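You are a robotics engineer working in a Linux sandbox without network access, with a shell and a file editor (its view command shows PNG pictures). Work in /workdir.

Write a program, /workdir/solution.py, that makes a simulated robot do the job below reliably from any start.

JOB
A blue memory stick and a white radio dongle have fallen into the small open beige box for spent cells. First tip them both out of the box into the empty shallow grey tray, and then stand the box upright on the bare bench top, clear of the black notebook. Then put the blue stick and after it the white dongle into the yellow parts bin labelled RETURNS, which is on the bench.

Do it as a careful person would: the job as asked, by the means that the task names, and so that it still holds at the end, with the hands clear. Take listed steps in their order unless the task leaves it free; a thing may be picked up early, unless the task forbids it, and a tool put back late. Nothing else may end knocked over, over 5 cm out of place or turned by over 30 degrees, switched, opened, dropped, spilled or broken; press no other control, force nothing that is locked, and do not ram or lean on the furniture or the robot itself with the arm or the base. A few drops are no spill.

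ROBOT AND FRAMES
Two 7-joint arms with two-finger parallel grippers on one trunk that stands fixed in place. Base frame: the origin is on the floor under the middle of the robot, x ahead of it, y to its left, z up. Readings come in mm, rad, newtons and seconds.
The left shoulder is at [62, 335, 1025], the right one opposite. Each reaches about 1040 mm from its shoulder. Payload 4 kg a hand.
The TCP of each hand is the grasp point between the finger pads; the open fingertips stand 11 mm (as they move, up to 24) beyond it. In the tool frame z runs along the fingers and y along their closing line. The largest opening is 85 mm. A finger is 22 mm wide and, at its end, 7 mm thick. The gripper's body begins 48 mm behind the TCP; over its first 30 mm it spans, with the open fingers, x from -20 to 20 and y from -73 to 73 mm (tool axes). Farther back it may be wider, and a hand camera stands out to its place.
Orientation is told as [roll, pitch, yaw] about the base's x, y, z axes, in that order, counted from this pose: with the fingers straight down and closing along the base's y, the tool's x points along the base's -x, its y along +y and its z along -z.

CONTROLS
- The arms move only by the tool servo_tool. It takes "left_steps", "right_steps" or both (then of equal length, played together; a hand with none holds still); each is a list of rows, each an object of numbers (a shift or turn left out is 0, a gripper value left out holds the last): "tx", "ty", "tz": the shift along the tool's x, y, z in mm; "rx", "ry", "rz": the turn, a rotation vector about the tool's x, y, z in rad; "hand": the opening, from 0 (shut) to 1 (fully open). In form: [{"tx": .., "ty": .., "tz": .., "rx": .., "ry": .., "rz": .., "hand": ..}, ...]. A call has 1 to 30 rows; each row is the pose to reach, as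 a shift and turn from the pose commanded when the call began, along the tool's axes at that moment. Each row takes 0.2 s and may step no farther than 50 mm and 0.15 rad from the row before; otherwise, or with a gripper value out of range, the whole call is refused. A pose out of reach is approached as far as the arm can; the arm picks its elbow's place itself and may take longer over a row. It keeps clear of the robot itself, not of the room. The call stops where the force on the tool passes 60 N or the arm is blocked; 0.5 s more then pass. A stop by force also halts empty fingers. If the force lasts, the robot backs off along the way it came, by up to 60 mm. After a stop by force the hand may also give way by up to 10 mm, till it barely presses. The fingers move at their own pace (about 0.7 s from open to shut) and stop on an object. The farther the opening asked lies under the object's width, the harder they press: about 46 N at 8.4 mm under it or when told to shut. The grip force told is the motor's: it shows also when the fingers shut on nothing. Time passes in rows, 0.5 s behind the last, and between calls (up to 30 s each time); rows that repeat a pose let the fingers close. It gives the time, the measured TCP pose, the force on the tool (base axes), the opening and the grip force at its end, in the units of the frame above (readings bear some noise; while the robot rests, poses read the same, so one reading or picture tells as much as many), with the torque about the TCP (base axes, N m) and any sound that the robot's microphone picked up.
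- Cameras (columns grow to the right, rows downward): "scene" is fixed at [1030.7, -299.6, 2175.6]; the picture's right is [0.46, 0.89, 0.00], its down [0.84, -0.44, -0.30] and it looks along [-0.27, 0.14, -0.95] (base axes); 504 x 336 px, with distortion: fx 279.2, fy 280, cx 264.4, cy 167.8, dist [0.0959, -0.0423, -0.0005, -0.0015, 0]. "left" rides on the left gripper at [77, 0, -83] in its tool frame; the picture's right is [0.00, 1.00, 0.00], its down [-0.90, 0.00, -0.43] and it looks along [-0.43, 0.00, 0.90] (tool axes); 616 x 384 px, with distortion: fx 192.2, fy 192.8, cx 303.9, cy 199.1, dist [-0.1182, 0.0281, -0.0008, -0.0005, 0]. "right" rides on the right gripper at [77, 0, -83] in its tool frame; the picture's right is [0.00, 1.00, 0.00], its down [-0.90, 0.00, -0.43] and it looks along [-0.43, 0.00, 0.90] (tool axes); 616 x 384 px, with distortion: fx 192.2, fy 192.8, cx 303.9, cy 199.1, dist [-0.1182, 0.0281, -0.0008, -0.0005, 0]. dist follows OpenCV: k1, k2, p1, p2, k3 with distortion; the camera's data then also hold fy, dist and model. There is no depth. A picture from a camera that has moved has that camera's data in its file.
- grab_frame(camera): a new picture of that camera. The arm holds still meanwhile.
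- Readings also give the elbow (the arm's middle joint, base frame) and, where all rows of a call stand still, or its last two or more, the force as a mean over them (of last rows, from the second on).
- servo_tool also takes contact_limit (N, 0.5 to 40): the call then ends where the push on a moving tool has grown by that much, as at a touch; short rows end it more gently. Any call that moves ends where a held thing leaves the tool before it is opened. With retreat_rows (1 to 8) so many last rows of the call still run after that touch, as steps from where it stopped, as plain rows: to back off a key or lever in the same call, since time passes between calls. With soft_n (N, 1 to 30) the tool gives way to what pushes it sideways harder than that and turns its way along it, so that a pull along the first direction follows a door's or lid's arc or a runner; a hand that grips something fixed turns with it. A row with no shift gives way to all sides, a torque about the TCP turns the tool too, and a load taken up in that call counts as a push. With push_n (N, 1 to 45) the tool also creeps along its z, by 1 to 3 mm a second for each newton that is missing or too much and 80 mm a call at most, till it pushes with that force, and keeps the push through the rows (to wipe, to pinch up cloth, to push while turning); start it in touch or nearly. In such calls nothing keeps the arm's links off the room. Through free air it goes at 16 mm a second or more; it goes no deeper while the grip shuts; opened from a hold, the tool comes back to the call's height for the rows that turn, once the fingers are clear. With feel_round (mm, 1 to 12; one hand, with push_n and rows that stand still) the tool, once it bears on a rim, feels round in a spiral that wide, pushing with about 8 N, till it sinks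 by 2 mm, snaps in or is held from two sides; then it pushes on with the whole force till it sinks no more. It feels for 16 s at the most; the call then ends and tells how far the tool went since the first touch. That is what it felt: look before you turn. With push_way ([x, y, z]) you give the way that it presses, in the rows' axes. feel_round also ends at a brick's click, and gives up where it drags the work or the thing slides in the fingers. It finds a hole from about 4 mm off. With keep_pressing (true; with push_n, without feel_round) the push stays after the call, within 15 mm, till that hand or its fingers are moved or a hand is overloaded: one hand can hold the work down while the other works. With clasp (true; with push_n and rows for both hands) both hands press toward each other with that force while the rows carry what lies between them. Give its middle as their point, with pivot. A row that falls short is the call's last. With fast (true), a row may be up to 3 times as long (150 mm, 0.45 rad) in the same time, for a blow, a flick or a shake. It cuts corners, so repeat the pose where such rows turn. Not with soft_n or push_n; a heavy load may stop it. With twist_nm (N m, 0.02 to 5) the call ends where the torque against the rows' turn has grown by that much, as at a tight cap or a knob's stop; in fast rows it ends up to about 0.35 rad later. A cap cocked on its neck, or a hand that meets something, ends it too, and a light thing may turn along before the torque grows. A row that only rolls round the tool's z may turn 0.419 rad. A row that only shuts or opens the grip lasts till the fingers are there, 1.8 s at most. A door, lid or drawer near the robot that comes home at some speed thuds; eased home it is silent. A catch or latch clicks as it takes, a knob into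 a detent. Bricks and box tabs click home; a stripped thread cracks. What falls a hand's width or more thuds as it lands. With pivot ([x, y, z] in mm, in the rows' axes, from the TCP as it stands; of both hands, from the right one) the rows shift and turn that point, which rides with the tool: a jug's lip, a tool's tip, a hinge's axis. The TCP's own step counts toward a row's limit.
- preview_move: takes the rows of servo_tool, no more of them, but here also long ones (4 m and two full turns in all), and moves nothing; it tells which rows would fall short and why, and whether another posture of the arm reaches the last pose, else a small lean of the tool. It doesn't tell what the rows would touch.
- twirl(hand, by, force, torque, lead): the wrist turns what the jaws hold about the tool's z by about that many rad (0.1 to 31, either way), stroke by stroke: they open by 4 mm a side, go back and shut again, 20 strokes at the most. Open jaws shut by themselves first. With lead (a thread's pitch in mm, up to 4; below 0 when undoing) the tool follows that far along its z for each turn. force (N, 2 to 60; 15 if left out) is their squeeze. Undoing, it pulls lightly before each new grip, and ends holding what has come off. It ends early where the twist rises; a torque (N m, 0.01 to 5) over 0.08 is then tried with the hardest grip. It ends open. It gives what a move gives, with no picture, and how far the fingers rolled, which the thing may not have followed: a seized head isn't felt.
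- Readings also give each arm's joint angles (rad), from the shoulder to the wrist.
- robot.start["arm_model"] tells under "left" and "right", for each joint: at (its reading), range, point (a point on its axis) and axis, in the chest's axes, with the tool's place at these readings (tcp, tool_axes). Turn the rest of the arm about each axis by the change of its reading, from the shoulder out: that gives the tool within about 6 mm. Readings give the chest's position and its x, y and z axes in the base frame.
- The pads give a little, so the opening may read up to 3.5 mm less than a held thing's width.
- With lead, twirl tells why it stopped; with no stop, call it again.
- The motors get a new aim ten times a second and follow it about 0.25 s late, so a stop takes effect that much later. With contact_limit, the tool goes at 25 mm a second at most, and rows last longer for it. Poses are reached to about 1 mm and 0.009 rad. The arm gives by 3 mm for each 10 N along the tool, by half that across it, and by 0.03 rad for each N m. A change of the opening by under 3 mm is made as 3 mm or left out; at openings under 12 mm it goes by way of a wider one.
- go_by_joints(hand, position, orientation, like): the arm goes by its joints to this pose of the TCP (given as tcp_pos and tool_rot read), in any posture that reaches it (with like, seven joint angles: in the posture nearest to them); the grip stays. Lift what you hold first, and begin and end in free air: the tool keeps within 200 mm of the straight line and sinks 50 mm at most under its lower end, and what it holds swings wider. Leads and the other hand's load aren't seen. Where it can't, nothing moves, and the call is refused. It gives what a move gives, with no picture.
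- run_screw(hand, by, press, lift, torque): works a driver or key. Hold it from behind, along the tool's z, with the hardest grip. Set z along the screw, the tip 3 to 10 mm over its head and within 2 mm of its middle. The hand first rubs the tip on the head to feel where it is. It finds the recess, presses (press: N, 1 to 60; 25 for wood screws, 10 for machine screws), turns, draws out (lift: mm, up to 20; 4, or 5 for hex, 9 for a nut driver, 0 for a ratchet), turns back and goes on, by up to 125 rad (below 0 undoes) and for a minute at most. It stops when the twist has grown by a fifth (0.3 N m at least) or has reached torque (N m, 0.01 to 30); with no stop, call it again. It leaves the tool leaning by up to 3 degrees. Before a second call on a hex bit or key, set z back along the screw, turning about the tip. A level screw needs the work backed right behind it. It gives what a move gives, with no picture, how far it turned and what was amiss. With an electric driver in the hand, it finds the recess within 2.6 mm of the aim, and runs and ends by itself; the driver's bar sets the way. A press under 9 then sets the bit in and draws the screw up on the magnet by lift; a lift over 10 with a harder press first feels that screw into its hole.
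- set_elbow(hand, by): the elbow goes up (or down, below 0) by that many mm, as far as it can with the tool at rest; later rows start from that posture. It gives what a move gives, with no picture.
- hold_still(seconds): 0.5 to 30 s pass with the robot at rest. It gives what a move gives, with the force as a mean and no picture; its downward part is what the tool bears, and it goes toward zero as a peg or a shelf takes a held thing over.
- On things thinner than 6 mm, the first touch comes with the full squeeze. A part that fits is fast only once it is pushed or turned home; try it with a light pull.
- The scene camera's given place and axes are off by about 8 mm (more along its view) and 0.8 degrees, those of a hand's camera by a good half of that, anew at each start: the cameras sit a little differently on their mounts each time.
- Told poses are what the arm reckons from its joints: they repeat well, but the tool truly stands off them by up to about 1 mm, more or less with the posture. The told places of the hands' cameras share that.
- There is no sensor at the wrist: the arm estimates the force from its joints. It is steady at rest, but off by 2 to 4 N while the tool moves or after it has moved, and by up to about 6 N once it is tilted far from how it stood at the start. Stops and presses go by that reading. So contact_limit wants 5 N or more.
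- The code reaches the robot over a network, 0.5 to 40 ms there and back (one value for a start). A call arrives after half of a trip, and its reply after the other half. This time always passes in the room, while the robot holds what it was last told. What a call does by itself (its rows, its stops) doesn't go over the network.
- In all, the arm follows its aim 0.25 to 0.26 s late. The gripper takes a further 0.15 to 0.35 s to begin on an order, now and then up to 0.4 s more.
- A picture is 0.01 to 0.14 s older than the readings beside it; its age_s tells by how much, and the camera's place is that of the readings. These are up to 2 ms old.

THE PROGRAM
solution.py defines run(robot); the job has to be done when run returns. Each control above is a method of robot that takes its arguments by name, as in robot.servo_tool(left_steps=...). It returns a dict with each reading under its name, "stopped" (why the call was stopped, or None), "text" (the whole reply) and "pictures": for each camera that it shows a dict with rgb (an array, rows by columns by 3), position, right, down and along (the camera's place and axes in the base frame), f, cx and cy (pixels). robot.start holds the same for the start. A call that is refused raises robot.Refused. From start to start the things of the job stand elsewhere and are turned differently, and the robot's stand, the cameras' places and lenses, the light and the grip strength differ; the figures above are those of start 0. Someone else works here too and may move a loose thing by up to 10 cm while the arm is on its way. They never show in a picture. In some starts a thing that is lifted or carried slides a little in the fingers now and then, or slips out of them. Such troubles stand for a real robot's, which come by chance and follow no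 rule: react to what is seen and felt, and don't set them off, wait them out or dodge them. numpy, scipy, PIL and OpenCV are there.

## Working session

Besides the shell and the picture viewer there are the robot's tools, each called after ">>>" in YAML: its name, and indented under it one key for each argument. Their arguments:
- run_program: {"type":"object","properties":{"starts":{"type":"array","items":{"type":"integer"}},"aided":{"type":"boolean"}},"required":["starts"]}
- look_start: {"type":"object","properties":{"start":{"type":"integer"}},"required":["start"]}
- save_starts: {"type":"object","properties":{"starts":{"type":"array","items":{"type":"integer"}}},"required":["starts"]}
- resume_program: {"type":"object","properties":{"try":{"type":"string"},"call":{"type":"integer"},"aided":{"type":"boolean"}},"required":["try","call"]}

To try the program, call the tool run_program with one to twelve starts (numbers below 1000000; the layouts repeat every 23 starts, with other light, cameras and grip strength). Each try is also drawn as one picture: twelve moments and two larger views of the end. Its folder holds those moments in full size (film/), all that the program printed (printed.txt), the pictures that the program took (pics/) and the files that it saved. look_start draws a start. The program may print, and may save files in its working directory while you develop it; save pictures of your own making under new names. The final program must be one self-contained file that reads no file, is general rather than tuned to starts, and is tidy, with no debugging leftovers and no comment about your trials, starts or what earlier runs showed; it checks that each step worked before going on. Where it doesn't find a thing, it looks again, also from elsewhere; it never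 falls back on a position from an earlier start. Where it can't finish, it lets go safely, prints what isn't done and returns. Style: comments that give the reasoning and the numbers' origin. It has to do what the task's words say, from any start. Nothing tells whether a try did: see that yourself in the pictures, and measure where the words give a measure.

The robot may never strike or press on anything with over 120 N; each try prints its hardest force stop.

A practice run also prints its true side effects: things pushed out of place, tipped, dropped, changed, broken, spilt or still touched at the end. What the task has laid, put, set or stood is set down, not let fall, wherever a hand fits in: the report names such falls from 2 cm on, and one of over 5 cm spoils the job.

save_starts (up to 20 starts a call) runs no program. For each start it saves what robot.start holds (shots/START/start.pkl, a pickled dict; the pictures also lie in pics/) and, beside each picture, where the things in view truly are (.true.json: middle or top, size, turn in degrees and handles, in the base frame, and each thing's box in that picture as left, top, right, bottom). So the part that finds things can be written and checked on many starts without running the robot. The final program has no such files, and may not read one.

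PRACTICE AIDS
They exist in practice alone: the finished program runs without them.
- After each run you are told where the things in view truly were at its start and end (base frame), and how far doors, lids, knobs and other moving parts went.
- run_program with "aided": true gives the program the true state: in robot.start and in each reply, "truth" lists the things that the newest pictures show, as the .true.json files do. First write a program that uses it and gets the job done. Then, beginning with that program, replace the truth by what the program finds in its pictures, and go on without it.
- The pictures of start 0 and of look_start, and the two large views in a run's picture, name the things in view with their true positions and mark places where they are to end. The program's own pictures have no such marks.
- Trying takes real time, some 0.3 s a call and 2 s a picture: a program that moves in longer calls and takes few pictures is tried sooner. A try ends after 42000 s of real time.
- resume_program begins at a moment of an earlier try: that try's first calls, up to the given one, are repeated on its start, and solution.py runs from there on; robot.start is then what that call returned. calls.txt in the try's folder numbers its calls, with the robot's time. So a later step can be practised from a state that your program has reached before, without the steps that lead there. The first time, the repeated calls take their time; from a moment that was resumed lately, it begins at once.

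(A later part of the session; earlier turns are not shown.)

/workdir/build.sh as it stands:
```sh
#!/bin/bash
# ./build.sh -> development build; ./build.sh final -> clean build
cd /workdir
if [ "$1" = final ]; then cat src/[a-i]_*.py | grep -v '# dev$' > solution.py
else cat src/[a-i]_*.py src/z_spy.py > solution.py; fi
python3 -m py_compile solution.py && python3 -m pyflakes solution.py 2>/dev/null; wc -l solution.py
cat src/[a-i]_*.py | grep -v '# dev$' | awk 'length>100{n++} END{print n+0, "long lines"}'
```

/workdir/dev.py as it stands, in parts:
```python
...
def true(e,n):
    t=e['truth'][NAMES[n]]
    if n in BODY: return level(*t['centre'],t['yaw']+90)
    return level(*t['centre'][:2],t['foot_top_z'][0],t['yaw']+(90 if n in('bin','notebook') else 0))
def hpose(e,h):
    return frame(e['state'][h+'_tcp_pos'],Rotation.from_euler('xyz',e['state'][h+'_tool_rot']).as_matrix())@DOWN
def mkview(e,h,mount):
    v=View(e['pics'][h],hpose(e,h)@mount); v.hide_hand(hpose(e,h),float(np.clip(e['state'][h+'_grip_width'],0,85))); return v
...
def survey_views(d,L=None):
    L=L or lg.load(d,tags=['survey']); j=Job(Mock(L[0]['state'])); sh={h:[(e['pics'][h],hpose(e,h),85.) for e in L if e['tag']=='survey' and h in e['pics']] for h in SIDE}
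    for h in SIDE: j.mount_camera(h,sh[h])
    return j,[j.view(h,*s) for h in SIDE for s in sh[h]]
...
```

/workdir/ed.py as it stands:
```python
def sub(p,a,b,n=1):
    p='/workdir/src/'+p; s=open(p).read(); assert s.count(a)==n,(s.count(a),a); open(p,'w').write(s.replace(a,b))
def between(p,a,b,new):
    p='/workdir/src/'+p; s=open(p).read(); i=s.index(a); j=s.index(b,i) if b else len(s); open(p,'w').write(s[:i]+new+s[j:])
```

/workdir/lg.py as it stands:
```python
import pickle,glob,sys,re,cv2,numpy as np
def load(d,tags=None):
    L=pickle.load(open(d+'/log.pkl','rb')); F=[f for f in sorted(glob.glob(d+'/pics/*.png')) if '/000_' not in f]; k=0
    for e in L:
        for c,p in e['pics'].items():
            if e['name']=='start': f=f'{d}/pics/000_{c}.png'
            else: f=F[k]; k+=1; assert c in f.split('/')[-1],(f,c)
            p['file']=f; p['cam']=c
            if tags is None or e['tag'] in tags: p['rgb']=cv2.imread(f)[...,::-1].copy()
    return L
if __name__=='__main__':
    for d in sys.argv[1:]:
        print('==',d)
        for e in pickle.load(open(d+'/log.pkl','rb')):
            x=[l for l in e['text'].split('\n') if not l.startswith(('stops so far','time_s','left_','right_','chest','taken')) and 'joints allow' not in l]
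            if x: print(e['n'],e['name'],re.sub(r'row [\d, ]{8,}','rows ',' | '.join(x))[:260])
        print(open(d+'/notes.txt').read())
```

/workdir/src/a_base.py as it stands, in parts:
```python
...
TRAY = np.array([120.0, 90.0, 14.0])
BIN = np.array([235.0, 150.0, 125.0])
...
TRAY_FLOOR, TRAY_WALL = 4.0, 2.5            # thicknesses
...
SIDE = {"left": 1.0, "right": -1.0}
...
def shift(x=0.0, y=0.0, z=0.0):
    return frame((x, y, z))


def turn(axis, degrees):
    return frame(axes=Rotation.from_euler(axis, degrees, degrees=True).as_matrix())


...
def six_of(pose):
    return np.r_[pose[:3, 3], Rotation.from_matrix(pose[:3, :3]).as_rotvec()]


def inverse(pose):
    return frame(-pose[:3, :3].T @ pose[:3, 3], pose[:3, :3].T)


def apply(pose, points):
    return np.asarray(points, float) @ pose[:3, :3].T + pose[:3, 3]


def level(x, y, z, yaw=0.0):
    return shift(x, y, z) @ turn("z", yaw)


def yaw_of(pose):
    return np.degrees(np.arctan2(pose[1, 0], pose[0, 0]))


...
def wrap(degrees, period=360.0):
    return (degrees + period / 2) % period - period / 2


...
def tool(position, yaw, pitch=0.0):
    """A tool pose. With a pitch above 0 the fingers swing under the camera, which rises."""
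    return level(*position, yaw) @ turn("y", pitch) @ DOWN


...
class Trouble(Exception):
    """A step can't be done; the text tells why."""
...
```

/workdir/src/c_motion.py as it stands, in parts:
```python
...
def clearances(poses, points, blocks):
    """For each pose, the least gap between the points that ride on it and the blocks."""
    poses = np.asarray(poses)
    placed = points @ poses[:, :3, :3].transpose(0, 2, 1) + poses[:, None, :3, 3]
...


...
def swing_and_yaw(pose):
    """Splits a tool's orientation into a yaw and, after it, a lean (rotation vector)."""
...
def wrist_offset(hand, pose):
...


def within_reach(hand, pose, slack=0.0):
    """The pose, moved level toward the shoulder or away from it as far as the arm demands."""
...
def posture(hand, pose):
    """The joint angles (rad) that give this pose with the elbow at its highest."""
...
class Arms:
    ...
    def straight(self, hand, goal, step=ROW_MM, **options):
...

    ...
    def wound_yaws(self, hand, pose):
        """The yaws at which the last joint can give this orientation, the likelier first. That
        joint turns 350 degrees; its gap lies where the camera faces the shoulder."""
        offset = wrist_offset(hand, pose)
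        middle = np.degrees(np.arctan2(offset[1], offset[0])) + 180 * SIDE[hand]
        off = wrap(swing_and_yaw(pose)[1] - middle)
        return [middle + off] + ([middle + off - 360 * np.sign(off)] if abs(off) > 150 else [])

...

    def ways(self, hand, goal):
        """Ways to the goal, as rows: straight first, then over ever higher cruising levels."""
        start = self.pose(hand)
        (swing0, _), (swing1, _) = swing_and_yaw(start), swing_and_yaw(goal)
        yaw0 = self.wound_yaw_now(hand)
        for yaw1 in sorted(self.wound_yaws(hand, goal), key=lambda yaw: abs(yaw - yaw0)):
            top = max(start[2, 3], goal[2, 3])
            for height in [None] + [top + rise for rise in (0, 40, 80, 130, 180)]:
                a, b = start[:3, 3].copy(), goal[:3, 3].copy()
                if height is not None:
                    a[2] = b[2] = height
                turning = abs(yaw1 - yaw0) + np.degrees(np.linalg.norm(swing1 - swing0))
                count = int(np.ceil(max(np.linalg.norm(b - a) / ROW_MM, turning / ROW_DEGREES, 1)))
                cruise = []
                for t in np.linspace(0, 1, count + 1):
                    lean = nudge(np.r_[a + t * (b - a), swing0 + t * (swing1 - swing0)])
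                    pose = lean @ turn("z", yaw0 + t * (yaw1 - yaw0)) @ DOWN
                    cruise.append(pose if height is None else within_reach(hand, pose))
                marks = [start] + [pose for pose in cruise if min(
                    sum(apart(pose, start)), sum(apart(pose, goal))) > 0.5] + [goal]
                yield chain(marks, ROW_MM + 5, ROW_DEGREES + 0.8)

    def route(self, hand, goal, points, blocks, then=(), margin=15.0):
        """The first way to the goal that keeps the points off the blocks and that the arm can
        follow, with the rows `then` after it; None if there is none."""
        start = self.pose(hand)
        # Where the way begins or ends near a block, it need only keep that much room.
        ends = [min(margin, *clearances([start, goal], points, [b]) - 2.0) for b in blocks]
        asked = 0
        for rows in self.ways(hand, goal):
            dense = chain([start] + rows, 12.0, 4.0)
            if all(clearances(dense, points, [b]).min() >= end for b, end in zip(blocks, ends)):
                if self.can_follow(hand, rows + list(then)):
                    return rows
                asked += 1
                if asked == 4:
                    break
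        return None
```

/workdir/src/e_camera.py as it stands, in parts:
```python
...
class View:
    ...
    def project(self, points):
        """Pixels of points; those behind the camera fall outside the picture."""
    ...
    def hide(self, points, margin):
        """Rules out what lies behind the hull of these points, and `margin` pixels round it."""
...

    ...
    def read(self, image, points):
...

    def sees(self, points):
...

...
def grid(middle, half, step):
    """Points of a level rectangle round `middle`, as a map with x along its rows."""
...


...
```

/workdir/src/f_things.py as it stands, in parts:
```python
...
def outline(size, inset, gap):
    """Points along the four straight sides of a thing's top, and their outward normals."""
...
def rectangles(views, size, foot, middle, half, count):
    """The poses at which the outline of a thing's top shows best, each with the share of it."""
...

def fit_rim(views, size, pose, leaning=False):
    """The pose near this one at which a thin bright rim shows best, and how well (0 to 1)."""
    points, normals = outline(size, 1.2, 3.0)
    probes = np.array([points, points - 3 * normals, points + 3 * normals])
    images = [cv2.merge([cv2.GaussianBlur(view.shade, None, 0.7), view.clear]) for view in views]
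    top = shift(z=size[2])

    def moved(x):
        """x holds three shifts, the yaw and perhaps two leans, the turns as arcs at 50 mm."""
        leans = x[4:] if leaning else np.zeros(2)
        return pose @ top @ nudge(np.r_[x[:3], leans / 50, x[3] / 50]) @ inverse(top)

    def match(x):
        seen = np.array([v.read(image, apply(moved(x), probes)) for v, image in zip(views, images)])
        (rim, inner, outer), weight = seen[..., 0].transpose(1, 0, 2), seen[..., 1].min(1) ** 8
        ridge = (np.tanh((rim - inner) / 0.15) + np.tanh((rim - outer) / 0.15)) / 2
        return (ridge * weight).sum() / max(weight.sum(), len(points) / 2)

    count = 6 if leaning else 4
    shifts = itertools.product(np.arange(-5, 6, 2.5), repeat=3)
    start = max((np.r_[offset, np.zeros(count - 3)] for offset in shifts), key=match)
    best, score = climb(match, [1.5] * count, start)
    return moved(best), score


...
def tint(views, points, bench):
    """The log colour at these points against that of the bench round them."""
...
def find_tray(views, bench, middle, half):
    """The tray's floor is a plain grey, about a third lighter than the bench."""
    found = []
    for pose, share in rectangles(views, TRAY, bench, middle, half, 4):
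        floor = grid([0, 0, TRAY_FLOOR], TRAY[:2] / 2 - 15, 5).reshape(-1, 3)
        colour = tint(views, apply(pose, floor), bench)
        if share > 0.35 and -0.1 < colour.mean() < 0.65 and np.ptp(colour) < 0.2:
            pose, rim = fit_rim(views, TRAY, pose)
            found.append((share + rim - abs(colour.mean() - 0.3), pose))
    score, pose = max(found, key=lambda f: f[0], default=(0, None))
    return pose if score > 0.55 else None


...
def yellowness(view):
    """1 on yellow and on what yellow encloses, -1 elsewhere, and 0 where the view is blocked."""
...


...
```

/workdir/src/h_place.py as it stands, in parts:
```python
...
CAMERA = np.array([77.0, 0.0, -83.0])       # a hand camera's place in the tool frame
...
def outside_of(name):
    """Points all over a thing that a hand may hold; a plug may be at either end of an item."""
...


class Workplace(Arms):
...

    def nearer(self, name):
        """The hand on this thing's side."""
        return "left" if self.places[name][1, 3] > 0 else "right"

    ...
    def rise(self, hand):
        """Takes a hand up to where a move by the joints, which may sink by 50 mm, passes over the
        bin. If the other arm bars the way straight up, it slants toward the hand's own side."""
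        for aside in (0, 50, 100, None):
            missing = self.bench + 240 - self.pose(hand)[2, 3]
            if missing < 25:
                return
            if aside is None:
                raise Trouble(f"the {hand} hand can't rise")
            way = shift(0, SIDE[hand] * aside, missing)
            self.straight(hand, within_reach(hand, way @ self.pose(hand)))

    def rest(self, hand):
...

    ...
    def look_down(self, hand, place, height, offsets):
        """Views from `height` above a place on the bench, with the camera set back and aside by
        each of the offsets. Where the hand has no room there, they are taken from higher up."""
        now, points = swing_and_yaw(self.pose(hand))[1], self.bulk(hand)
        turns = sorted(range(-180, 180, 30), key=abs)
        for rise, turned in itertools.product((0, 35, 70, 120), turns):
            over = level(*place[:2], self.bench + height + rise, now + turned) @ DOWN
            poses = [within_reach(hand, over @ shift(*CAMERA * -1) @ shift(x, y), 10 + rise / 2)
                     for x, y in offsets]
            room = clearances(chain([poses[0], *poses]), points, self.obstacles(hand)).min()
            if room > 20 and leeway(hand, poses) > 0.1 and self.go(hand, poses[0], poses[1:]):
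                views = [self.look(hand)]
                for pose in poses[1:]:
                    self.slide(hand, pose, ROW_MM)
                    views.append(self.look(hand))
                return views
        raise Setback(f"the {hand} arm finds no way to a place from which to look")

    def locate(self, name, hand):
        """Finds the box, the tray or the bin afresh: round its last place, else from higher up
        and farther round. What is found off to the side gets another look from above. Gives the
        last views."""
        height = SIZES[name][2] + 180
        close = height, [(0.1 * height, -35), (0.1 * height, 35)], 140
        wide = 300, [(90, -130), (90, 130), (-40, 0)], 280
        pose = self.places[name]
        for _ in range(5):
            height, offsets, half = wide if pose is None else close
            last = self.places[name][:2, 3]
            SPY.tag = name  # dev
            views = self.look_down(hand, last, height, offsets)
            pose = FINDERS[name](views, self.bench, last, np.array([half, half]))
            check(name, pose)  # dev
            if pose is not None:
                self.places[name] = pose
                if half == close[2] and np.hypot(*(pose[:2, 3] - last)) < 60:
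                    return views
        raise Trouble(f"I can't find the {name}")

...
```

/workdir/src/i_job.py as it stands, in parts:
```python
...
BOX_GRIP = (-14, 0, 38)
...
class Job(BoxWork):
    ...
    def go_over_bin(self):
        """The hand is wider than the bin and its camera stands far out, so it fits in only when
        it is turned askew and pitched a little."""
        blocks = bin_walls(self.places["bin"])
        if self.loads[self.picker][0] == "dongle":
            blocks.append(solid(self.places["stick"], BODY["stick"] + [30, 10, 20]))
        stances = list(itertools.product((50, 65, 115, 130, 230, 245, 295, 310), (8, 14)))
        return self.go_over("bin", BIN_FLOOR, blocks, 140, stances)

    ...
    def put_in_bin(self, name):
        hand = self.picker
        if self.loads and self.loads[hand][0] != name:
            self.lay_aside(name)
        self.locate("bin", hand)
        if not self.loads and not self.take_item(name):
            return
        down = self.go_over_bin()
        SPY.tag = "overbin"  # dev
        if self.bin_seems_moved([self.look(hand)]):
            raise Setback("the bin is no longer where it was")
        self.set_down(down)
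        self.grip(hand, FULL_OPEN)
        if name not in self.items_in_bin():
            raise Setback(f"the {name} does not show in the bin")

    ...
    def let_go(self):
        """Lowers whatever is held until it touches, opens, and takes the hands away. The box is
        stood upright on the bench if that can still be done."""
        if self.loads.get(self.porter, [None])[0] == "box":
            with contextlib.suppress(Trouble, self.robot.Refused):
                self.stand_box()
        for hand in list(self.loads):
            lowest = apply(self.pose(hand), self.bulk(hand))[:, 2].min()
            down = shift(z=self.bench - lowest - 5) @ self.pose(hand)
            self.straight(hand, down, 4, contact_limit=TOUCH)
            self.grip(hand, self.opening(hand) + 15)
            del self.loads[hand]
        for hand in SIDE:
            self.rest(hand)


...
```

```bash
cd /workdir && python3 lg.py runs/020_start71 | cut -c1-200 | head -24; python3 lg.py runs/020_start72 | cut -c1-250 | grep -v '^\[' ; python3 lg.py runs/020_start72 | cut -c1-150 | tail -14; cat > /tmp/j.py <<'E'
from dev import *
L=lg.load('runs/020_start72',tags=[])
for e in L:
    if e['n']>=108 and 'state' in e and e['name']!='grab_frame':
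        p=hpose(e,'right'); print(e['n'],e['name'][:5],p[:3,3],swing_and_yaw(p)[1].round(),np.array(e['state']['right_joint angles']),posture('right',p),np.linalg.norm(wrist_offset('right',p)).round())
L=lg.load('runs/020_start71',tags=['tray'])
ims=[e['pics']['left']['rgb'] for e in L if e['tag']=='tray' and 'left' in e['pics'] and e['name']=='grab_frame']
print(len(ims))
cv2.imwrite('m1.png',np.vstack([np.hstack(ims[:2]),np.hstack(ims[2:4])])[...,::-1])
E
python3 - < /tmp/j.py
```

```text
== runs/020_start71
83 servo_tool stopped in row 17 (left hand): the force on the tool changed by as much as was asked; the commanded pose now lies on the row's line, as far along as the tool got
[28] mount left 0.63
[28] mount right 0.54
[28] see tray [-0.61, -0.09, 1.37] -0.52
[28] see bin [-0.83, -0.64, 0.37] -0.02
[28] see box [-0.29, -0.33, -0.95] 0.13
[28] see notebook [7.71, -0.33, 0.37] 0.0
[33] see box [-0.21, -1.46, -0.04] -0.18
[33] plans left 102 21.18
[33] plans right 66 31.82
[39] grasp left -50 0
[40] pre 0.61 4.91
[44] held 0.86 3.16 [-1.78, -0.06, -1.19] 0.15
[49] SEE tray none [560.0, -24.0, 917.0]
[56] see tray [-2.66, -0.97, 0.85] -0.26
[61] SEE tray none [560.0, -24.0, 917.0]
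[68] see tray [-2.6, -1.34, 0.11] -0.41
[73] SEE tray none [560.0, -24.0, 917.0]
[77] held 0.84 9.54 [1.18, -0.6, 0.48] -1.38
[79] upright 0 30.0
[81] spot [559.71, 363.67, 910.37] 30.0 518
[82] held 0.67 5.15 [-1.43, -1.03, 4.08] -7.6
[83] down True 8.68
== runs/020_start72
81 servo_tool stopped in row 21 (right hand): the force on the tool changed by as much as was asked; the commanded pose now lies on the row's line, as far along as the tool got
116 servo_tool stopped in row 17 (right hand): the held thing left the tool; the commanded pose is now the measured one
135 servo_tool right hand out of reach, approached as far as the arm can: row 4 (row 4: joint 6, 7 at its end (1 is at the shoulder); short by 22.0 mm and 0.0 rad)
136 servo_tool right hand out of reach, approached as far as the arm can: row 1 (row 1: joint 6, 7 at its end (1 is at the shoulder); short by 5.0 mm and 0.14 rad)
137 servo_tool right hand out of reach, approached as far as the arm can: row 1 (row 1: joint 6, 7 at its end (1 is at the shoulder); short by 11.0 mm and 0.122 rad)
138 servo_tool right hand out of reach, approached as far as the arm can: row 1 (row 1: joint 6, 7 at its end (1 is at the shoulder); short by 19.0 mm and 0.0 rad)
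139 servo_tool right hand out of reach, approached as far as the arm can: row 1 (row 1: joint 6, 7 at its end (1 is at the shoulder); short by 19.0 mm and 0.0 rad)
140 servo_tool right hand out of reach, approached as far as the arm can: row 2 (row 2: joint 6, 7 at its end (1 is at the shoulder); short by 11.0 mm and 0.017 rad)
144 servo_tool right hand out of reach, approached as far as the arm can: row 1 (row 1: joint 6, 7 at its end (1 is at the shoulder); short by 15.0 mm and 0.0 rad)
145 servo_tool right hand out of reach, approached as far as the arm can: row 1 (row 1: joint 6, 7 at its end (1 is at the shoulder); short by 11.0 mm and 0.0 rad)
cpu 42

[107] see dongle [-0.64, 0.76, -1.07] slope/roll [-0.0, -0.0] [914.0, 923.0]
[110] pinch stick 0 11.28 6.5 53.02 40.02
[113] closed 36.52 40.0 17.9
[116] slip stick [416.99, -89.7, 1058.7] 7.33 35.3
[116] SETBACK the stick slipped out of the fingers
[123] see bin [-0.79, -0.64, -0.62] 0.24
[133] see tray [0.07, 0.81, 0.79] -0.22
[133] stick strength 0.0
[133] dongle strength 0.57
[133] SEE stick none [385.0, -96.0, 934.0]
[133] see dongle [-0.5, 0.57, -0.73] slope/roll [-0.0, 0.0] [914.0, 923.0]
[137] SETBACK the right arm fell short of its aim
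cpu 42

108 servo [480.7  68.7 968. ] 70.0 [ 0.3   1.02 -1.32  1.05  0.98  1.65  3.06] [ 0.77  0.71  0.    1.07  0.    1.37 -2.68] 636.0
110 servo [386.5  38.8 972.6] -94.0 [ 0.38  0.62 -0.81  1.43  0.46  1.28  0.28] [0.86 0.5  0.   1.44 0.   1.2  0.65] 557.0
111 servo [388.1  39.6 954. ] -94.0 [ 0.38  0.65 -0.8   1.45  0.47  1.24  0.28] [ 0.85  0.52  0.    1.46 -0.    1.16  0.66] 551.0
112 servo [388.4  39.8 938.7] -94.0 [ 0.38  0.66 -0.79  1.48  0.48  1.2   0.27] [ 0.85  0.54  0.    1.49 -0.    1.12  0.66] 545.0
113 servo [387.7  39.8 939. ] -94.0 [ 0.39  0.66 -0.79  1.49  0.49  1.2   0.26] [0.86 0.53 0.   1.5  0.   1.11 0.64] 544.0
114 servo [388.3  40.2 973.3] -94.0 [ 0.38  0.63 -0.8   1.41  0.45  1.3   0.3 ] [ 0.85  0.51  0.    1.42 -0.    1.22  0.66] 562.0
116 servo [ 417.6  -87.8 1079.8] 178.0 [ 0.37  0.39 -0.44  1.31  0.24  1.57 -0.84] [ 0.67  0.35  0.    1.32  0.09  1.55 -0.72] 585.0
117 servo [ 417.2  -87.8 1150. ] 178.0 [ 0.4   0.38 -0.43  1.09  0.24  1.79 -0.81] [ 0.67  0.35  0.    1.09  0.09  1.78 -0.7 ] 630.0
118 go_by [ 420.2 -619.6 1159.4] -80.0 [-0.7   0.37 -0.03  1.03  0.01  1.74  2.42] [-0.67  0.36  0.    1.05 -0.    1.73  2.42] 638.0
120 servo [ 399.3 -224.9 1130.4] -80.0 [-0.05  0.12 -0.4   1.47  0.04  1.56  1.4 ] [0.32 0.1  0.   1.48 0.   1.56 1.43] 546.0
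122 servo [ 469.7 -212.5 1131.5] -80.0 [ 0.01  0.3  -0.39  1.25  0.11  1.61  1.36] [ 0.29  0.27  0.    1.27 -0.    1.6   1.45] 596.0
124 servo [ 469.5 -212.6 1131.6] -80.0 [ 0.01  0.29 -0.39  1.26  0.11  1.61  1.36] [0.29 0.27 0.   1.27 0.   1.6  1.45] 595.0
126 servo [403.7  47.1 966.2] 70.0 [ 0.24  0.89 -1.29  1.36  0.84  1.5   2.9 ] [ 0.84  0.55  0.    1.38  0.    1.22 -2.76] 571.0
128 servo [358.  112.4 966.1] 70.0 [ 0.43  0.91 -1.25  1.27  0.85  1.52  2.79] [ 0.99  0.6   0.    1.28  0.    1.26 -2.91] 593.0
130 servo [432.8 128.3 966.7] 70.0 [ 0.47  0.99 -1.2   1.    0.9   1.61  2.99] [ 0.9   0.74  0.    1.02  0.    1.38 -2.82] 644.0
132 servo [480.9  67.4 966.6] 70.0 [ 0.29  1.01 -1.29  1.07  0.95  1.62  3.06] [ 0.76  0.71  0.    1.08 -0.    1.35 -2.69] 632.0
135 servo [ 479.    66.5 1070.2] 70.0 [ 0.39  1.08 -1.79  0.79  1.35  2.05  3.07] [ 0.76  0.68  0.    0.8  -0.    1.66 -2.69] 678.0
136 servo [ 477.9   66.2 1069.7] 70.0 [ 0.39  1.08 -1.8   0.81  1.34  2.04  3.06] [ 0.76  0.67  0.    0.82 -0.    1.64 -2.68] 675.0
137 servo [ 476.9   64.2 1069.4] 71.0 [ 0.38  1.08 -1.8   0.82  1.34  2.04  3.07] [ 0.76  0.66  0.    0.83 -0.01  1.63 -2.66] 673.0
138 servo [ 475.1   63.4 1076.5] 71.0 [ 0.38  1.07 -1.8   0.83  1.33  2.04  3.05] [ 0.77  0.65  0.    0.84 -0.    1.63 -2.68] 672.0
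139 servo [ 473.7   56.7 1085.9] 71.0 [ 0.36  1.05 -1.8   0.83  1.32  2.05  3.06] [ 0.76  0.63  0.    0.84 -0.    1.65 -2.67] 673.0
140 servo [ 472.1   14.9 1110.9] 70.0 [ 0.25  0.99 -1.79  0.9   1.21  2.05  3.06] [ 0.7   0.54  0.    0.92 -0.01  1.65 -2.62] 661.0
144 servo [ 470.5   14.6 1114.6] 70.0 [ 0.26  0.98 -1.79  0.89  1.21  2.06  3.06] [ 0.7   0.54  0.    0.9  -0.01  1.67 -2.62] 663.0
145 servo [ 469.4   -2.6 1125.5] 70.0 [ 0.21  0.96 -1.81  0.92  1.18  2.06  3.06] [ 0.68  0.5   0.    0.93 -0.01  1.67 -2.6 ] 658.0
146 go_by [ 419.9 -619.7 1160.5] -80.0 [-0.69  0.37 -0.02  1.03  0.01  1.74  2.42] [-0.67  0.36  0.    1.05 -0.    1.73  2.42] 638.0
12
```

View /workdir/m1.png

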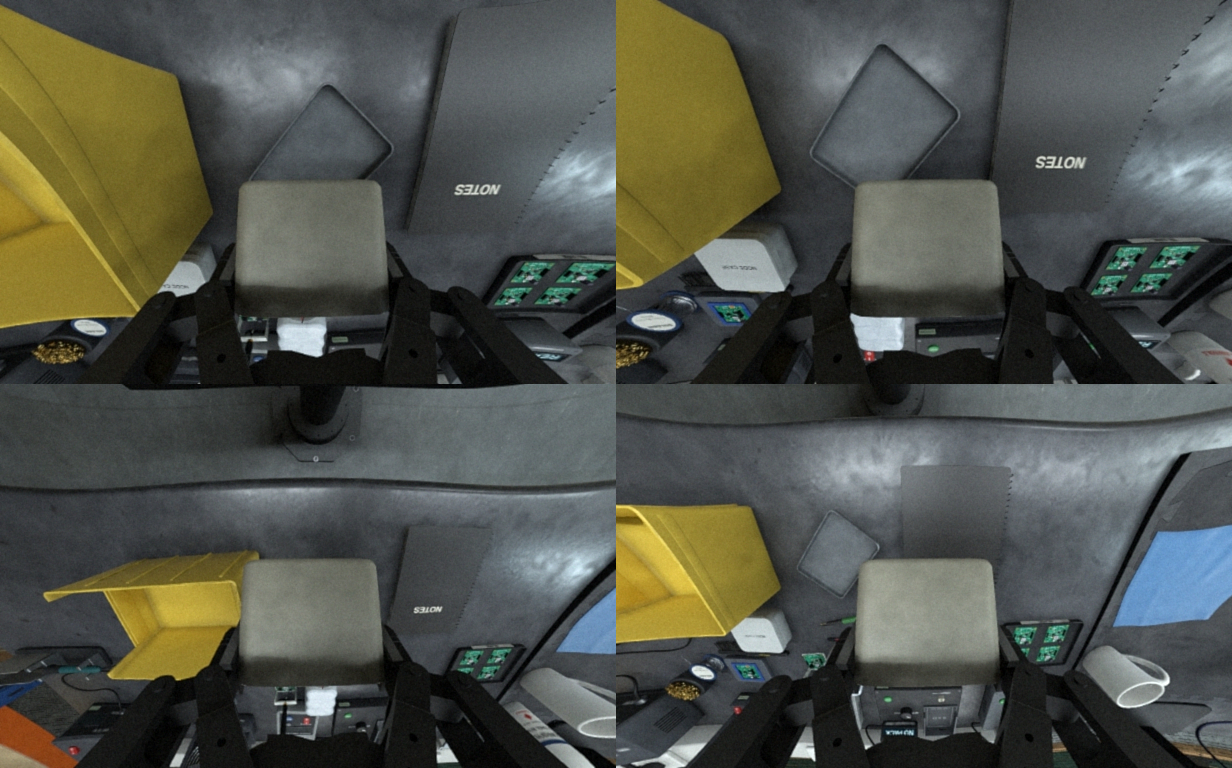

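```bash
cd /workdir && cat > /tmp/j.py <<'E'
from dev import *
import re
rows=[]
for d in sorted(glob.glob('runs/020_*')+glob.glob('runs/019_*')+glob.glob('runs/016_*')+glob.glob('runs/015_*')):
    N=[int(x) for x in re.findall(r'\[(\d+)\] (?:see|SEE) tray',open(d+'/notes.txt').read())]
    L=lg.load(d,tags=['survey','tray','items']); j,sv=survey_views(d,L); last=0; sets=[]
    for n in N[:3]:
        es=[e for e in L if last<e['n']<=n and e['name']=='grab_frame' and e['tag'] in('survey','tray','items')]; last=n
        V=[]
        for e in es:
            h=list(e['pics'])[0]; v=mkview(e,h,j.mounts[h])
            if e['tag']!='survey' and e['state'][h+'_grasp_force']>6: v.hide(apply(hpose(e,h)@inverse(tool(BOX_GRIP,0,-49)),outside_of('box')),6)
            V.append(v)
        t=true(es[-1],'tray'); tag=es[-1]['tag']
        mid,half=(np.array([520.,0]),np.array([220.,600])) if tag=='survey' else (t[:2,3],np.array([140,140] if len(V)==2 else [280,280] if len(V)==3 else [30,30]))
        for pose,share in rectangles(V,TRAY,910,mid,half,4):
            floor=grid([0,0,TRAY_FLOOR],TRAY[:2]/2-15,5).reshape(-1,3); c=tint(V,apply(pose,floor),910)
            if share>0.2:
                p,rim=fit_rim(V,TRAY,pose); ok=np.hypot(*(p[:2,3]-t[:2,3]))<6 and abs(wrap(yaw_of(p)-yaw_of(t),180))<5
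                rows.append((d[5:8]+d[-2:],tag,len(V),ok,share,rim,c.mean(),np.ptp(c),share+rim-abs(c.mean()-0.3),np.hypot(*(p[:2,3]-t[:2,3]))))
pickle.dump(rows,open('/tmp/tr.pkl','wb'))
f=lambda r:print(*r[:4],*['%.2f'%x for x in r[4:]])
T=[r for r in rows if r[3]]; F=[r for r in rows if not r[3]]
print(len(T),len(F)); print('weak true'); [f(r) for r in sorted(T,key=lambda r:r[8])[:10]]
print('ranges',np.min([r[4:8] for r in T],0),np.max([r[4:8] for r in T],0))
print('strong false'); [f(r) for r in sorted(F,key=lambda r:-r[8])[:14]]
E
python3 - < /tmp/j.py
```

```text
123 364
weak true
01954 tray 2 True 0.41 0.31 0.47 0.04 0.55 1.42
01540 survey 8 True 0.57 0.15 0.37 0.03 0.65 2.04
02065 tray 2 True 0.38 0.39 0.38 0.03 0.70 5.57
02065 survey 8 True 0.61 0.16 0.36 0.03 0.71 0.72
02071 tray 3 True 0.39 0.48 0.20 0.09 0.77 2.81
01952 survey 8 True 0.64 0.21 0.24 0.05 0.78 0.67
02066 survey 8 True 0.66 0.25 0.41 0.04 0.80 2.55
02072 survey 8 True 0.59 0.27 0.36 0.15 0.80 2.44
01954 survey 8 True 0.68 0.21 0.38 0.03 0.81 0.86
01626 survey 8 True 0.61 0.29 0.37 0.14 0.83 1.40
ranges [0.38 0.15 0.18 0.01] [0.78 0.82 0.47 0.2 ]
strong false
02072 items 4 False 0.62 0.35 0.38 0.14 0.89 7.16
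02066 tray 2 False 0.49 0.44 0.36 0.04 0.87 7.60
01543 tray 2 False 0.42 0.40 0.32 0.05 0.80 7.66
02066 tray 2 False 0.42 0.43 0.37 0.03 0.78 9.60
01949 items 4 False 0.40 0.38 0.29 0.11 0.76 20.98
02073 tray 2 False 0.40 0.35 0.32 0.11 0.73 6.65
02072 items 4 False 0.37 0.36 0.28 0.16 0.72 20.40
01647 tray 2 False 0.44 0.32 0.36 0.02 0.70 18.95
01539 tray 2 False 0.38 0.34 0.33 0.12 0.70 7.85
01649 tray 2 False 0.37 0.33 0.29 0.17 0.70 18.48
02068 tray 2 False 0.39 0.33 0.32 0.11 0.69 18.14
01959 tray 2 False 0.39 0.32 0.32 0.02 0.69 21.61
01962 items 4 False 0.40 0.40 0.17 0.12 0.68 21.10
02072 items 4 False 0.37 0.32 0.28 0.13 0.67 27.99
```

```bash
cd /workdir && cat > /tmp/j.py <<'E'
from dev import *
rows=pickle.load(open('/tmp/tr.pkl','rb'))
f=lambda r:print(*r[:4],*['%.2f'%x for x in r[4:]])
[f(r) for r in rows if r[0]=='02071' and r[1]=='tray']
print('far false'); [f(r) for r in sorted([r for r in rows if r[9]>40 and -0.1<r[6]<0.65],key=lambda r:-r[8])[:6]]
print('share of true, 2 views',sorted(round(float(r[4]),2) for r in rows if r[3] and r[2]==2)[:12])
d='runs/020_start71'
L=lg.load(d,tags=['survey','tray']); j,sv=survey_views(d,L); V=[]
for e in L:
    if e['n'] in (47,49):
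        v=mkview(e,'left',j.mounts['left']); v.hide(apply(hpose(e,'left')@inverse(tool(BOX_GRIP,0,-50)),outside_of('box')),6); V.append(v); t=true(e,'tray')
print([ (r[0][:2,3]-t[:2,3],r[1]) for r in rectangles(V,TRAY,910,t[:2,3],np.array([140,140]),4)], fit_rim(V,TRAY,t))
ims=[]
for v in V:
    im=np.clip(v.rgb*1.8*(0.6+0.4*v.clear[...,None]),0,255).astype(np.uint8)
    im=cv2.resize(im,None,fx=3,fy=3,interpolation=cv2.INTER_CUBIC)
    for p in v.project(apply(t,outline(TRAY,1.2,12.)[0])): cv2.circle(im,tuple(((p+.5)*3).astype(int)),1,(255,0,0),-1)
    ims.append(im[80:680,550:1250])
cv2.imwrite('m1.png',np.hstack(ims)[...,::-1])
E
python3 - < /tmp/j.py
```

```text
02071 tray 2 True 0.52 0.59 0.26 0.20 1.07 2.24
02071 tray 2 False 0.34 0.09 0.16 0.08 0.29 21.89
02071 tray 2 False 0.32 0.16 0.06 0.02 0.25 74.52
02071 tray 2 False 0.32 0.16 0.07 0.01 0.26 84.13
02071 tray 3 True 0.39 0.48 0.20 0.09 0.77 2.81
02071 tray 3 False 0.35 0.12 -0.06 0.29 0.11 215.24
02071 tray 3 False 0.34 0.15 -0.02 0.27 0.18 190.60
02071 tray 3 False 0.34 0.15 -1.10 0.12 -0.90 273.67
far false
01957 survey 8 False 0.54 0.11 0.31 0.19 0.64 312.82
01957 survey 8 False 0.52 0.11 0.32 0.25 0.61 186.68
02070 survey 8 False 0.46 0.15 0.29 0.59 0.60 319.42
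01647 survey 8 False 0.47 0.14 0.31 0.54 0.60 318.60
01546 survey 8 False 0.47 0.14 0.28 0.63 0.59 271.15
02069 survey 8 False 0.46 0.14 0.28 0.62 0.58 271.91
share of true, 2 views [0.38, 0.38, 0.39, 0.41, 0.41, 0.42, 0.42, 0.44, 0.45, 0.47, 0.48, 0.48]
[(array([-2., -2.]), np.float32(0.5165795)), (array([ 2., 22.]), np.float32(0.34096438)), (array([-34.,  60.]), np.float32(0.324629)), (array([-56.,  60.]), np.float32(0.32260627))] (array([[ -0.76,  -0.65,   0.  , 558.01],
       [  0.65,  -0.76,   0.  , -25.  ],
       [  0.  ,   0.  ,   1.  , 911.61],
       [  0.  ,   0.  ,   0.  ,   1.  ]]), np.float64(0.5933493971824646))
```

View /workdir/m1.png

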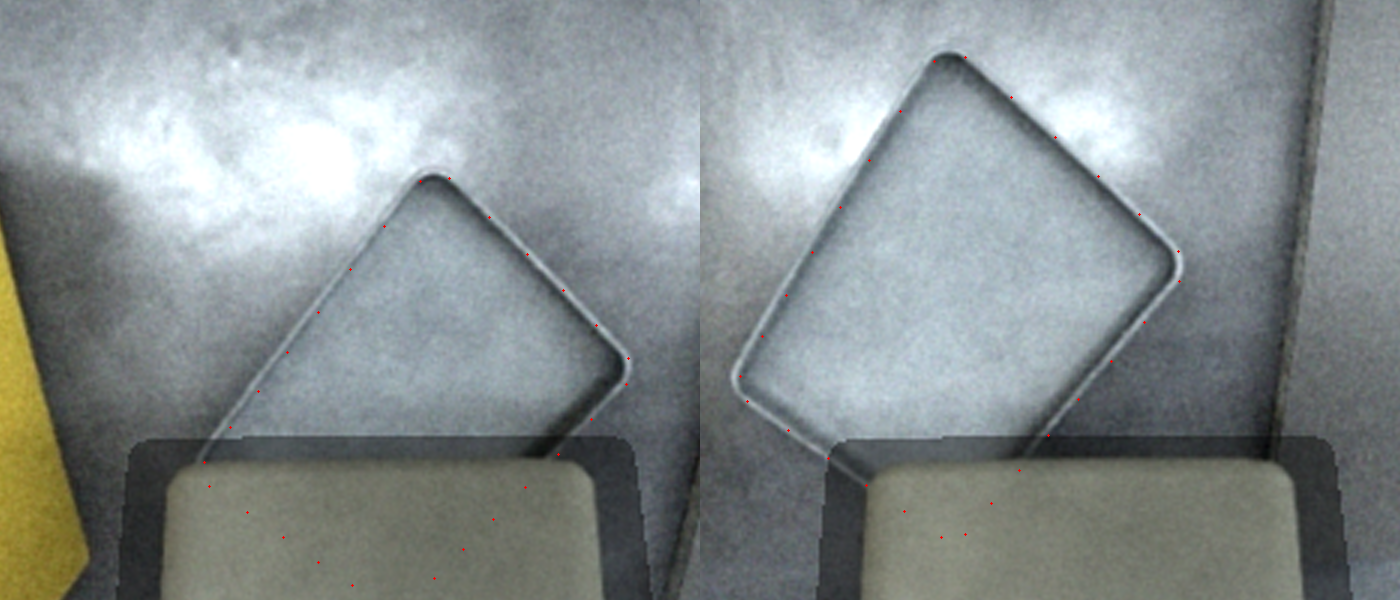

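```bash
cd /workdir && python3 - <<'E'
from ed import *
between('f_things.py','def tint(','def find_tray','''def tint(views, points, bench):
    """The log colour at these points against that of the bench round them, less the bin."""
    around = grid([*points.mean(0)[:2], bench], 170, 10).reshape(-1, 3)
    ratios = [np.zeros((0, 3))]
    for view in views:
        grey = view.read(yellowness(view), around) < -0.99
        if grey.any():
            usual = np.median(view.read(view.rgb, around)[grey], 0)
            colours = view.read(view.rgb, points)[view.sees(points)]
            ratios.append(np.log((colours + 8) / (usual + 8)))
    ratios = np.vstack(ratios)
    return np.median(ratios, 0) if len(ratios) else np.zeros(3)


''')
E
cat > /tmp/tr.py <<'E'
from dev import *
import re
rows=[]
for d in sorted(glob.glob('runs/020_*')+glob.glob('runs/019_*')+glob.glob('runs/016_*')+glob.glob('runs/015_*')+glob.glob('runs/013_*')):
    N=[int(x) for x in re.findall(r'\[(\d+)\] (?:see|SEE) tray',open(d+'/notes.txt').read())]
    L=lg.load(d,tags=['survey','tray','items']); j,sv=survey_views(d,L); last=0; sets=[]
    for n in N[:3]:
        es=[e for e in L if last<e['n']<=n and e['name']=='grab_frame' and e['tag'] in('survey','tray','items')]; last=n
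        V=[]
        for e in es:
            h=list(e['pics'])[0]; v=mkview(e,h,j.mounts[h])
            if e['tag']!='survey' and e['state'][h+'_grasp_force']>6: v.hide(apply(hpose(e,h)@inverse(tool(BOX_GRIP,0,-49)),outside_of('box')),6)
            V.append(v)
        t=true(es[-1],'tray'); tag=es[-1]['tag']
        mid,half=(np.array([520.,0]),np.array([220.,600])) if tag=='survey' else (t[:2,3],np.array([140,140] if len(V)==2 else [280,280] if len(V)==3 else [30,30]))
        for k,(pose,share) in enumerate(rectangles(V,TRAY,910,mid,half,6)):
            floor=grid([0,0,TRAY_FLOOR],TRAY[:2]/2-15,5).reshape(-1,3); c=tint(V,apply(pose,floor),910)
            fl=apply(pose,grid([0,0,TRAY_FLOOR],TRAY[:2]/2-12,3).reshape(-1,3))
            sp=[np.subtract(*np.percentile(v.read(cv2.GaussianBlur(v.shade,None,1),fl)[v.sees(fl)],[90,10])) for v in V if v.sees(fl).mean()>0.5]
            p,rim=fit_rim(V,TRAY,pose); ok=np.hypot(*(p[:2,3]-t[:2,3]))<6 and abs(wrap(yaw_of(p)-yaw_of(t),180))<5
            rows.append((d[5:8]+d[-2:]+'_%d'%n,tag,len(V),ok,share,rim,c.mean(),np.ptp(c),share+rim-abs(c.mean()-0.3),np.hypot(*(p[:2,3]-t[:2,3])),np.median(sp) if sp else 0,k,p[0,3],p[1,3]))
pickle.dump(rows,open('/tmp/tr.pkl','wb'))
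f=lambda r:print(*r[:4],*['%.2f'%x for x in r[4:]])
T=[r for r in rows if r[3]]; F=[r for r in rows if not r[3]]
print(len(T),len(set(r[0] for r in rows))); print('weak true'); [f(r) for r in sorted(T,key=lambda r:r[8])[:6]]
for tag in ('survey','tray','items'): print(tag,np.min([r[4:12] for r in T if r[1]==tag],0),np.max([r[4:12] for r in T if r[1]==tag],0))
print('far false'); [f(r) for r in sorted([r for r in rows if r[9]>40],key=lambda r:-r[8])[:12]]
E
python3 - < /tmp/tr.py
```

```text
139 142
weak true
01954_49 tray 2 True 0.41 0.31 0.47 0.06 0.55 1.42 0.25 0.00 423.64 -102.59
01540_30 survey 8 True 0.57 0.15 0.37 0.03 0.65 2.04 0.14 0.00 423.31 -142.08
02065_49 tray 2 True 0.38 0.39 0.38 0.03 0.70 5.57 0.18 0.00 485.46 -142.53
02065_28 survey 8 True 0.61 0.16 0.36 0.03 0.71 0.72 0.13 0.00 490.48 -141.50
02072_28 survey 8 True 0.59 0.27 0.40 0.03 0.77 2.44 0.11 0.00 396.42 32.85
02071_56 tray 3 True 0.39 0.48 0.21 0.03 0.78 2.81 0.14 0.00 557.37 -25.01
survey [0.57 0.15 0.24 0.01 0.65 0.18 0.1  0.  ] [0.76 0.5  0.42 0.05 1.11 2.89 0.15 0.  ]
tray [0.38 0.31 0.19 0.01 0.55 0.24 0.11 0.  ] [0.58 0.7  0.47 0.06 1.16 5.57 0.34 1.  ]
items [0.53 0.43 0.18 0.01 0.99 0.08 0.3  0.  ] [0.78 0.83 0.41 0.11 1.54 2.47 0.85 0.  ]
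far false
02067_28 survey 8 False 0.47 0.20 0.38 1.27 0.60 371.61 0.18 4.00 438.68 -324.26
01650_30 survey 8 False 0.61 0.27 -0.04 0.15 0.54 171.93 0.90 1.00 533.45 254.89
01962_28 survey 8 False 0.52 0.27 0.05 0.52 0.54 435.33 0.72 1.00 705.89 381.10
01332_30 survey 8 False 0.53 0.24 0.06 0.48 0.54 522.34 0.70 2.00 705.02 380.41
02073_28 survey 8 False 0.63 0.24 -0.04 0.15 0.53 171.69 0.91 1.00 533.85 254.65
01960_28 survey 8 False 0.61 0.12 0.09 0.15 0.52 213.56 0.69 1.00 596.41 248.43
01539_30 survey 8 False 0.53 0.25 0.04 0.49 0.52 436.50 0.74 2.00 706.06 382.33
01546_30 survey 8 False 0.47 0.14 0.40 0.89 0.51 271.15 0.47 3.00 547.93 -248.72
01335_30 survey 8 False 0.40 0.18 0.36 1.09 0.51 315.51 0.24 4.00 508.08 -326.11
01647_51 tray 2 False 0.37 0.14 0.28 0.00 0.50 105.27 0.42 4.00 484.60 -9.49
02067_28 survey 8 False 0.64 0.19 -0.04 0.14 0.50 223.66 0.95 1.00 533.52 251.72
01542_30 survey 8 False 0.51 0.25 0.03 0.12 0.49 296.12 0.82 1.00 534.14 150.96
```

```bash
cd /workdir && cat > /tmp/j.py <<'E'
from dev import *
import re
ims=[]
for d in ('020_start66','015_start43','019_start54','020_start65'):
    d='runs/'+d
    N=[int(x) for x in re.findall(r'\[(\d+)\] (?:see|SEE) tray',open(d+'/notes.txt').read())]
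    L=lg.load(d,tags=['survey','tray']); j,sv=survey_views(d,L); V=[]
    for e in L:
        if N[0]<e['n']<=N[1] and e['tag']=='tray' and e['name']=='grab_frame':
            h=list(e['pics'])[0]
            v=mkview(e,h,j.mounts[h]); v.hide(apply(hpose(e,h)@inverse(tool(BOX_GRIP,0,-50)),outside_of('box')),6); V.append(v); t=true(e,'tray')
            print('cam',apply(inverse(level(*t[:3,3],swing_and_yaw(hpose(e,h))[1])),v.pose[:3,3]),end=' ')
    f=find_tray(V,910,t[:2,3],np.array([140,140])); p,s=fit_rim(V,TRAY,t)
    print(d,six_of(inverse(t)@f)[:3],fit_rim(V,TRAY,f)[1].round(2),'from true',six_of(inverse(t)@p)[:3],s.round(2))
    ims.append(np.hstack([np.clip(v.rgb*1.6*(0.6+0.4*v.clear[...,None]),0,255).astype(np.uint8)[:260,150:460] for v in V]))
cv2.imwrite('m1.png',np.vstack([np.hstack(ims[:2]),np.hstack(ims[2:])])[...,::-1])
E
python3 - < /tmp/j.py
```

```text
cam [-20.25 -34.87 188.6 ] cam [-20.21  35.33 189.33] runs/020_start66 [-1.02  7.21  1.84] 0.44 from true [-1.1  -0.56  1.86] 0.71
cam [-17.   -36.89 198.17] cam [-17.28  34.25 195.49] runs/015_start43 [0.05 0.63 1.83] 0.7 from true [0.04 0.66 1.9 ] 0.7
cam [-34.53  -8.6  231.87] cam [-14.01  42.15 230.99] runs/019_start54 [-1.18 -0.73  3.13] 0.31 from true [-1.22 -0.77  2.89] 0.31
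cam [-64.53  10.29 195.05] cam [-29.44  45.25 193.88] runs/020_start65 [-0.79 -5.48  1.05] 0.58 from true [-0.96 -0.9   1.95] 0.58
```

View /workdir/m1.png

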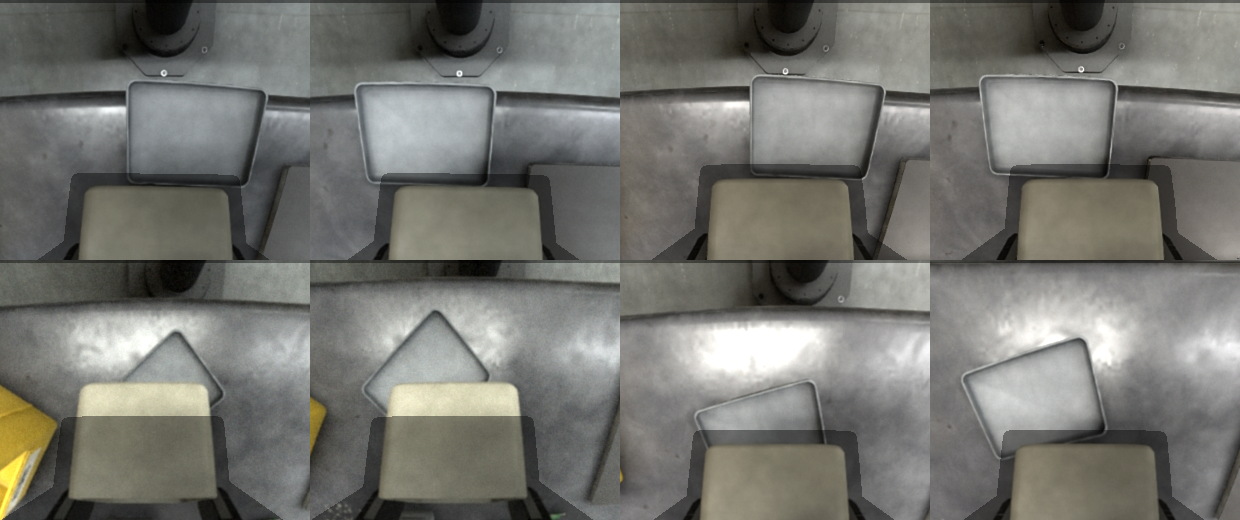

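```bash
cd /workdir && python3 - <<'E'
from ed import *
sub('f_things.py','def fit_rim(views, size, pose, leaning=False):','def fit_rim(views, size, pose, reach=5, leaning=False):')
sub('f_things.py','''    shifts = itertools.product(np.arange(-5, 6, 2.5), repeat=3)
''','''    shifts = itertools.product(*[np.arange(-most, most + 1, 2.5) for most in (reach, reach, 5)])
''')
sub('f_things.py','if share > 0.35 and -0.1','if share > 0.3 and -0.1')
sub('f_things.py','fit_rim(views, TRAY, pose)','fit_rim(views, TRAY, pose, 10)')
sub('h_place.py','''    def nearer(self''','''    def holds(self, hand, name):
        return hand in self.loads and self.loads[hand][0] == name

    def nearer(self''')
sub('h_place.py','''        turns = sorted(range(-180, 180, 30), key=abs)
''','''        turns = sorted(range(-180, 180, 30), key=abs)
        # The held box fills the middle of the picture, so the place has to show above it.
        camera = CAMERA + [22 * self.holds(hand, "box"), 0, 0]
''')
sub('h_place.py','shift(*CAMERA * -1)','shift(*-camera)')
sub('h_place.py','''        for _ in range(5):
            height, offsets, half''','''        for attempt in range(5):
            height, offsets, half''')
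sub('h_place.py','if half == close[2] and np.hypot','if (half == close[2] or attempt > 2) and np.hypot')
sub('i_job.py','if self.loads.get(self.porter, [None])[0] == "box":','if self.holds(self.porter, "box"):')
sub('i_job.py','if self.loads and self.loads[hand][0] != name:','if self.loads and not self.holds(hand, name):')
sub('i_job.py','if self.loads[self.picker][0] == "dongle":','if self.holds(self.picker, "dongle"):')
sub('h_place.py','''            if missing < 25:
                return
''','''            if missing < (45 if aside is None else 25):
                return
''')
sub('c_motion.py','''    def ways(self, hand, goal):''','''    def overwinds(self, hand, rows):
        """Whether the last joint would be turned on past half a turn. The arm might still follow
        by laying its elbow aside, but would then be stuck between the ends of its joints."""
        rolls = [self.readings[hand + "_joint angles"][6], *(posture(hand, row)[6] for row in rows)]
        return abs(np.unwrap(rolls)[-1]) > np.pi

    def ways(self, hand, goal):''')
sub('c_motion.py','''            if all(clearances(dense, points, [b]).min() >= end for b, end in zip(blocks, ends)):
                if self.can_follow''','''            free = all(clearances(dense, points, [b]).min() >= end for b, end in zip(blocks, ends))
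            if free and not self.overwinds(hand, dense):
                if self.can_follow''')
sub('c_motion.py','if abs(off) > 150 else','if abs(off) > 120 else')
E
sed -n '/def rise/,/def rest/p' src/h_place.py; ./build.sh
```

```text
    def rise(self, hand):
        """Takes a hand up to where a move by the joints, which may sink by 50 mm, passes over the
        bin. If the other arm bars the way straight up, it slants toward the hand's own side."""
        for aside in (0, 50, 100, None):
            missing = self.bench + 240 - self.pose(hand)[2, 3]
            if missing < (45 if aside is None else 25):
                return
            if aside is None:
                raise Trouble(f"the {hand} hand can't rise")
            way = shift(0, SIDE[hand] * aside, missing)
            self.straight(hand, within_reach(hand, way @ self.pose(hand)))

    def rest(self, hand):
1768 solution.py
0 long lines
```

```bash
cd /workdir && python3 - <<'E'
from ed import *
between('h_place.py','        for aside in (0, 50, 100, None):','    def rest(','''        for aside in (0, 50, 100):
            way = shift(0, SIDE[hand] * aside, self.bench + 240 - self.pose(hand)[2, 3])
            if way[2, 3] > 25:
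                self.straight(hand, within_reach(hand, way @ self.pose(hand)))
        if self.pose(hand)[2, 3] < self.bench + BIN[2] + 70:
            raise Trouble(f"the {hand} hand can't rise")

''')
E
./build.sh
```

```text
1766 solution.py
0 long lines
```

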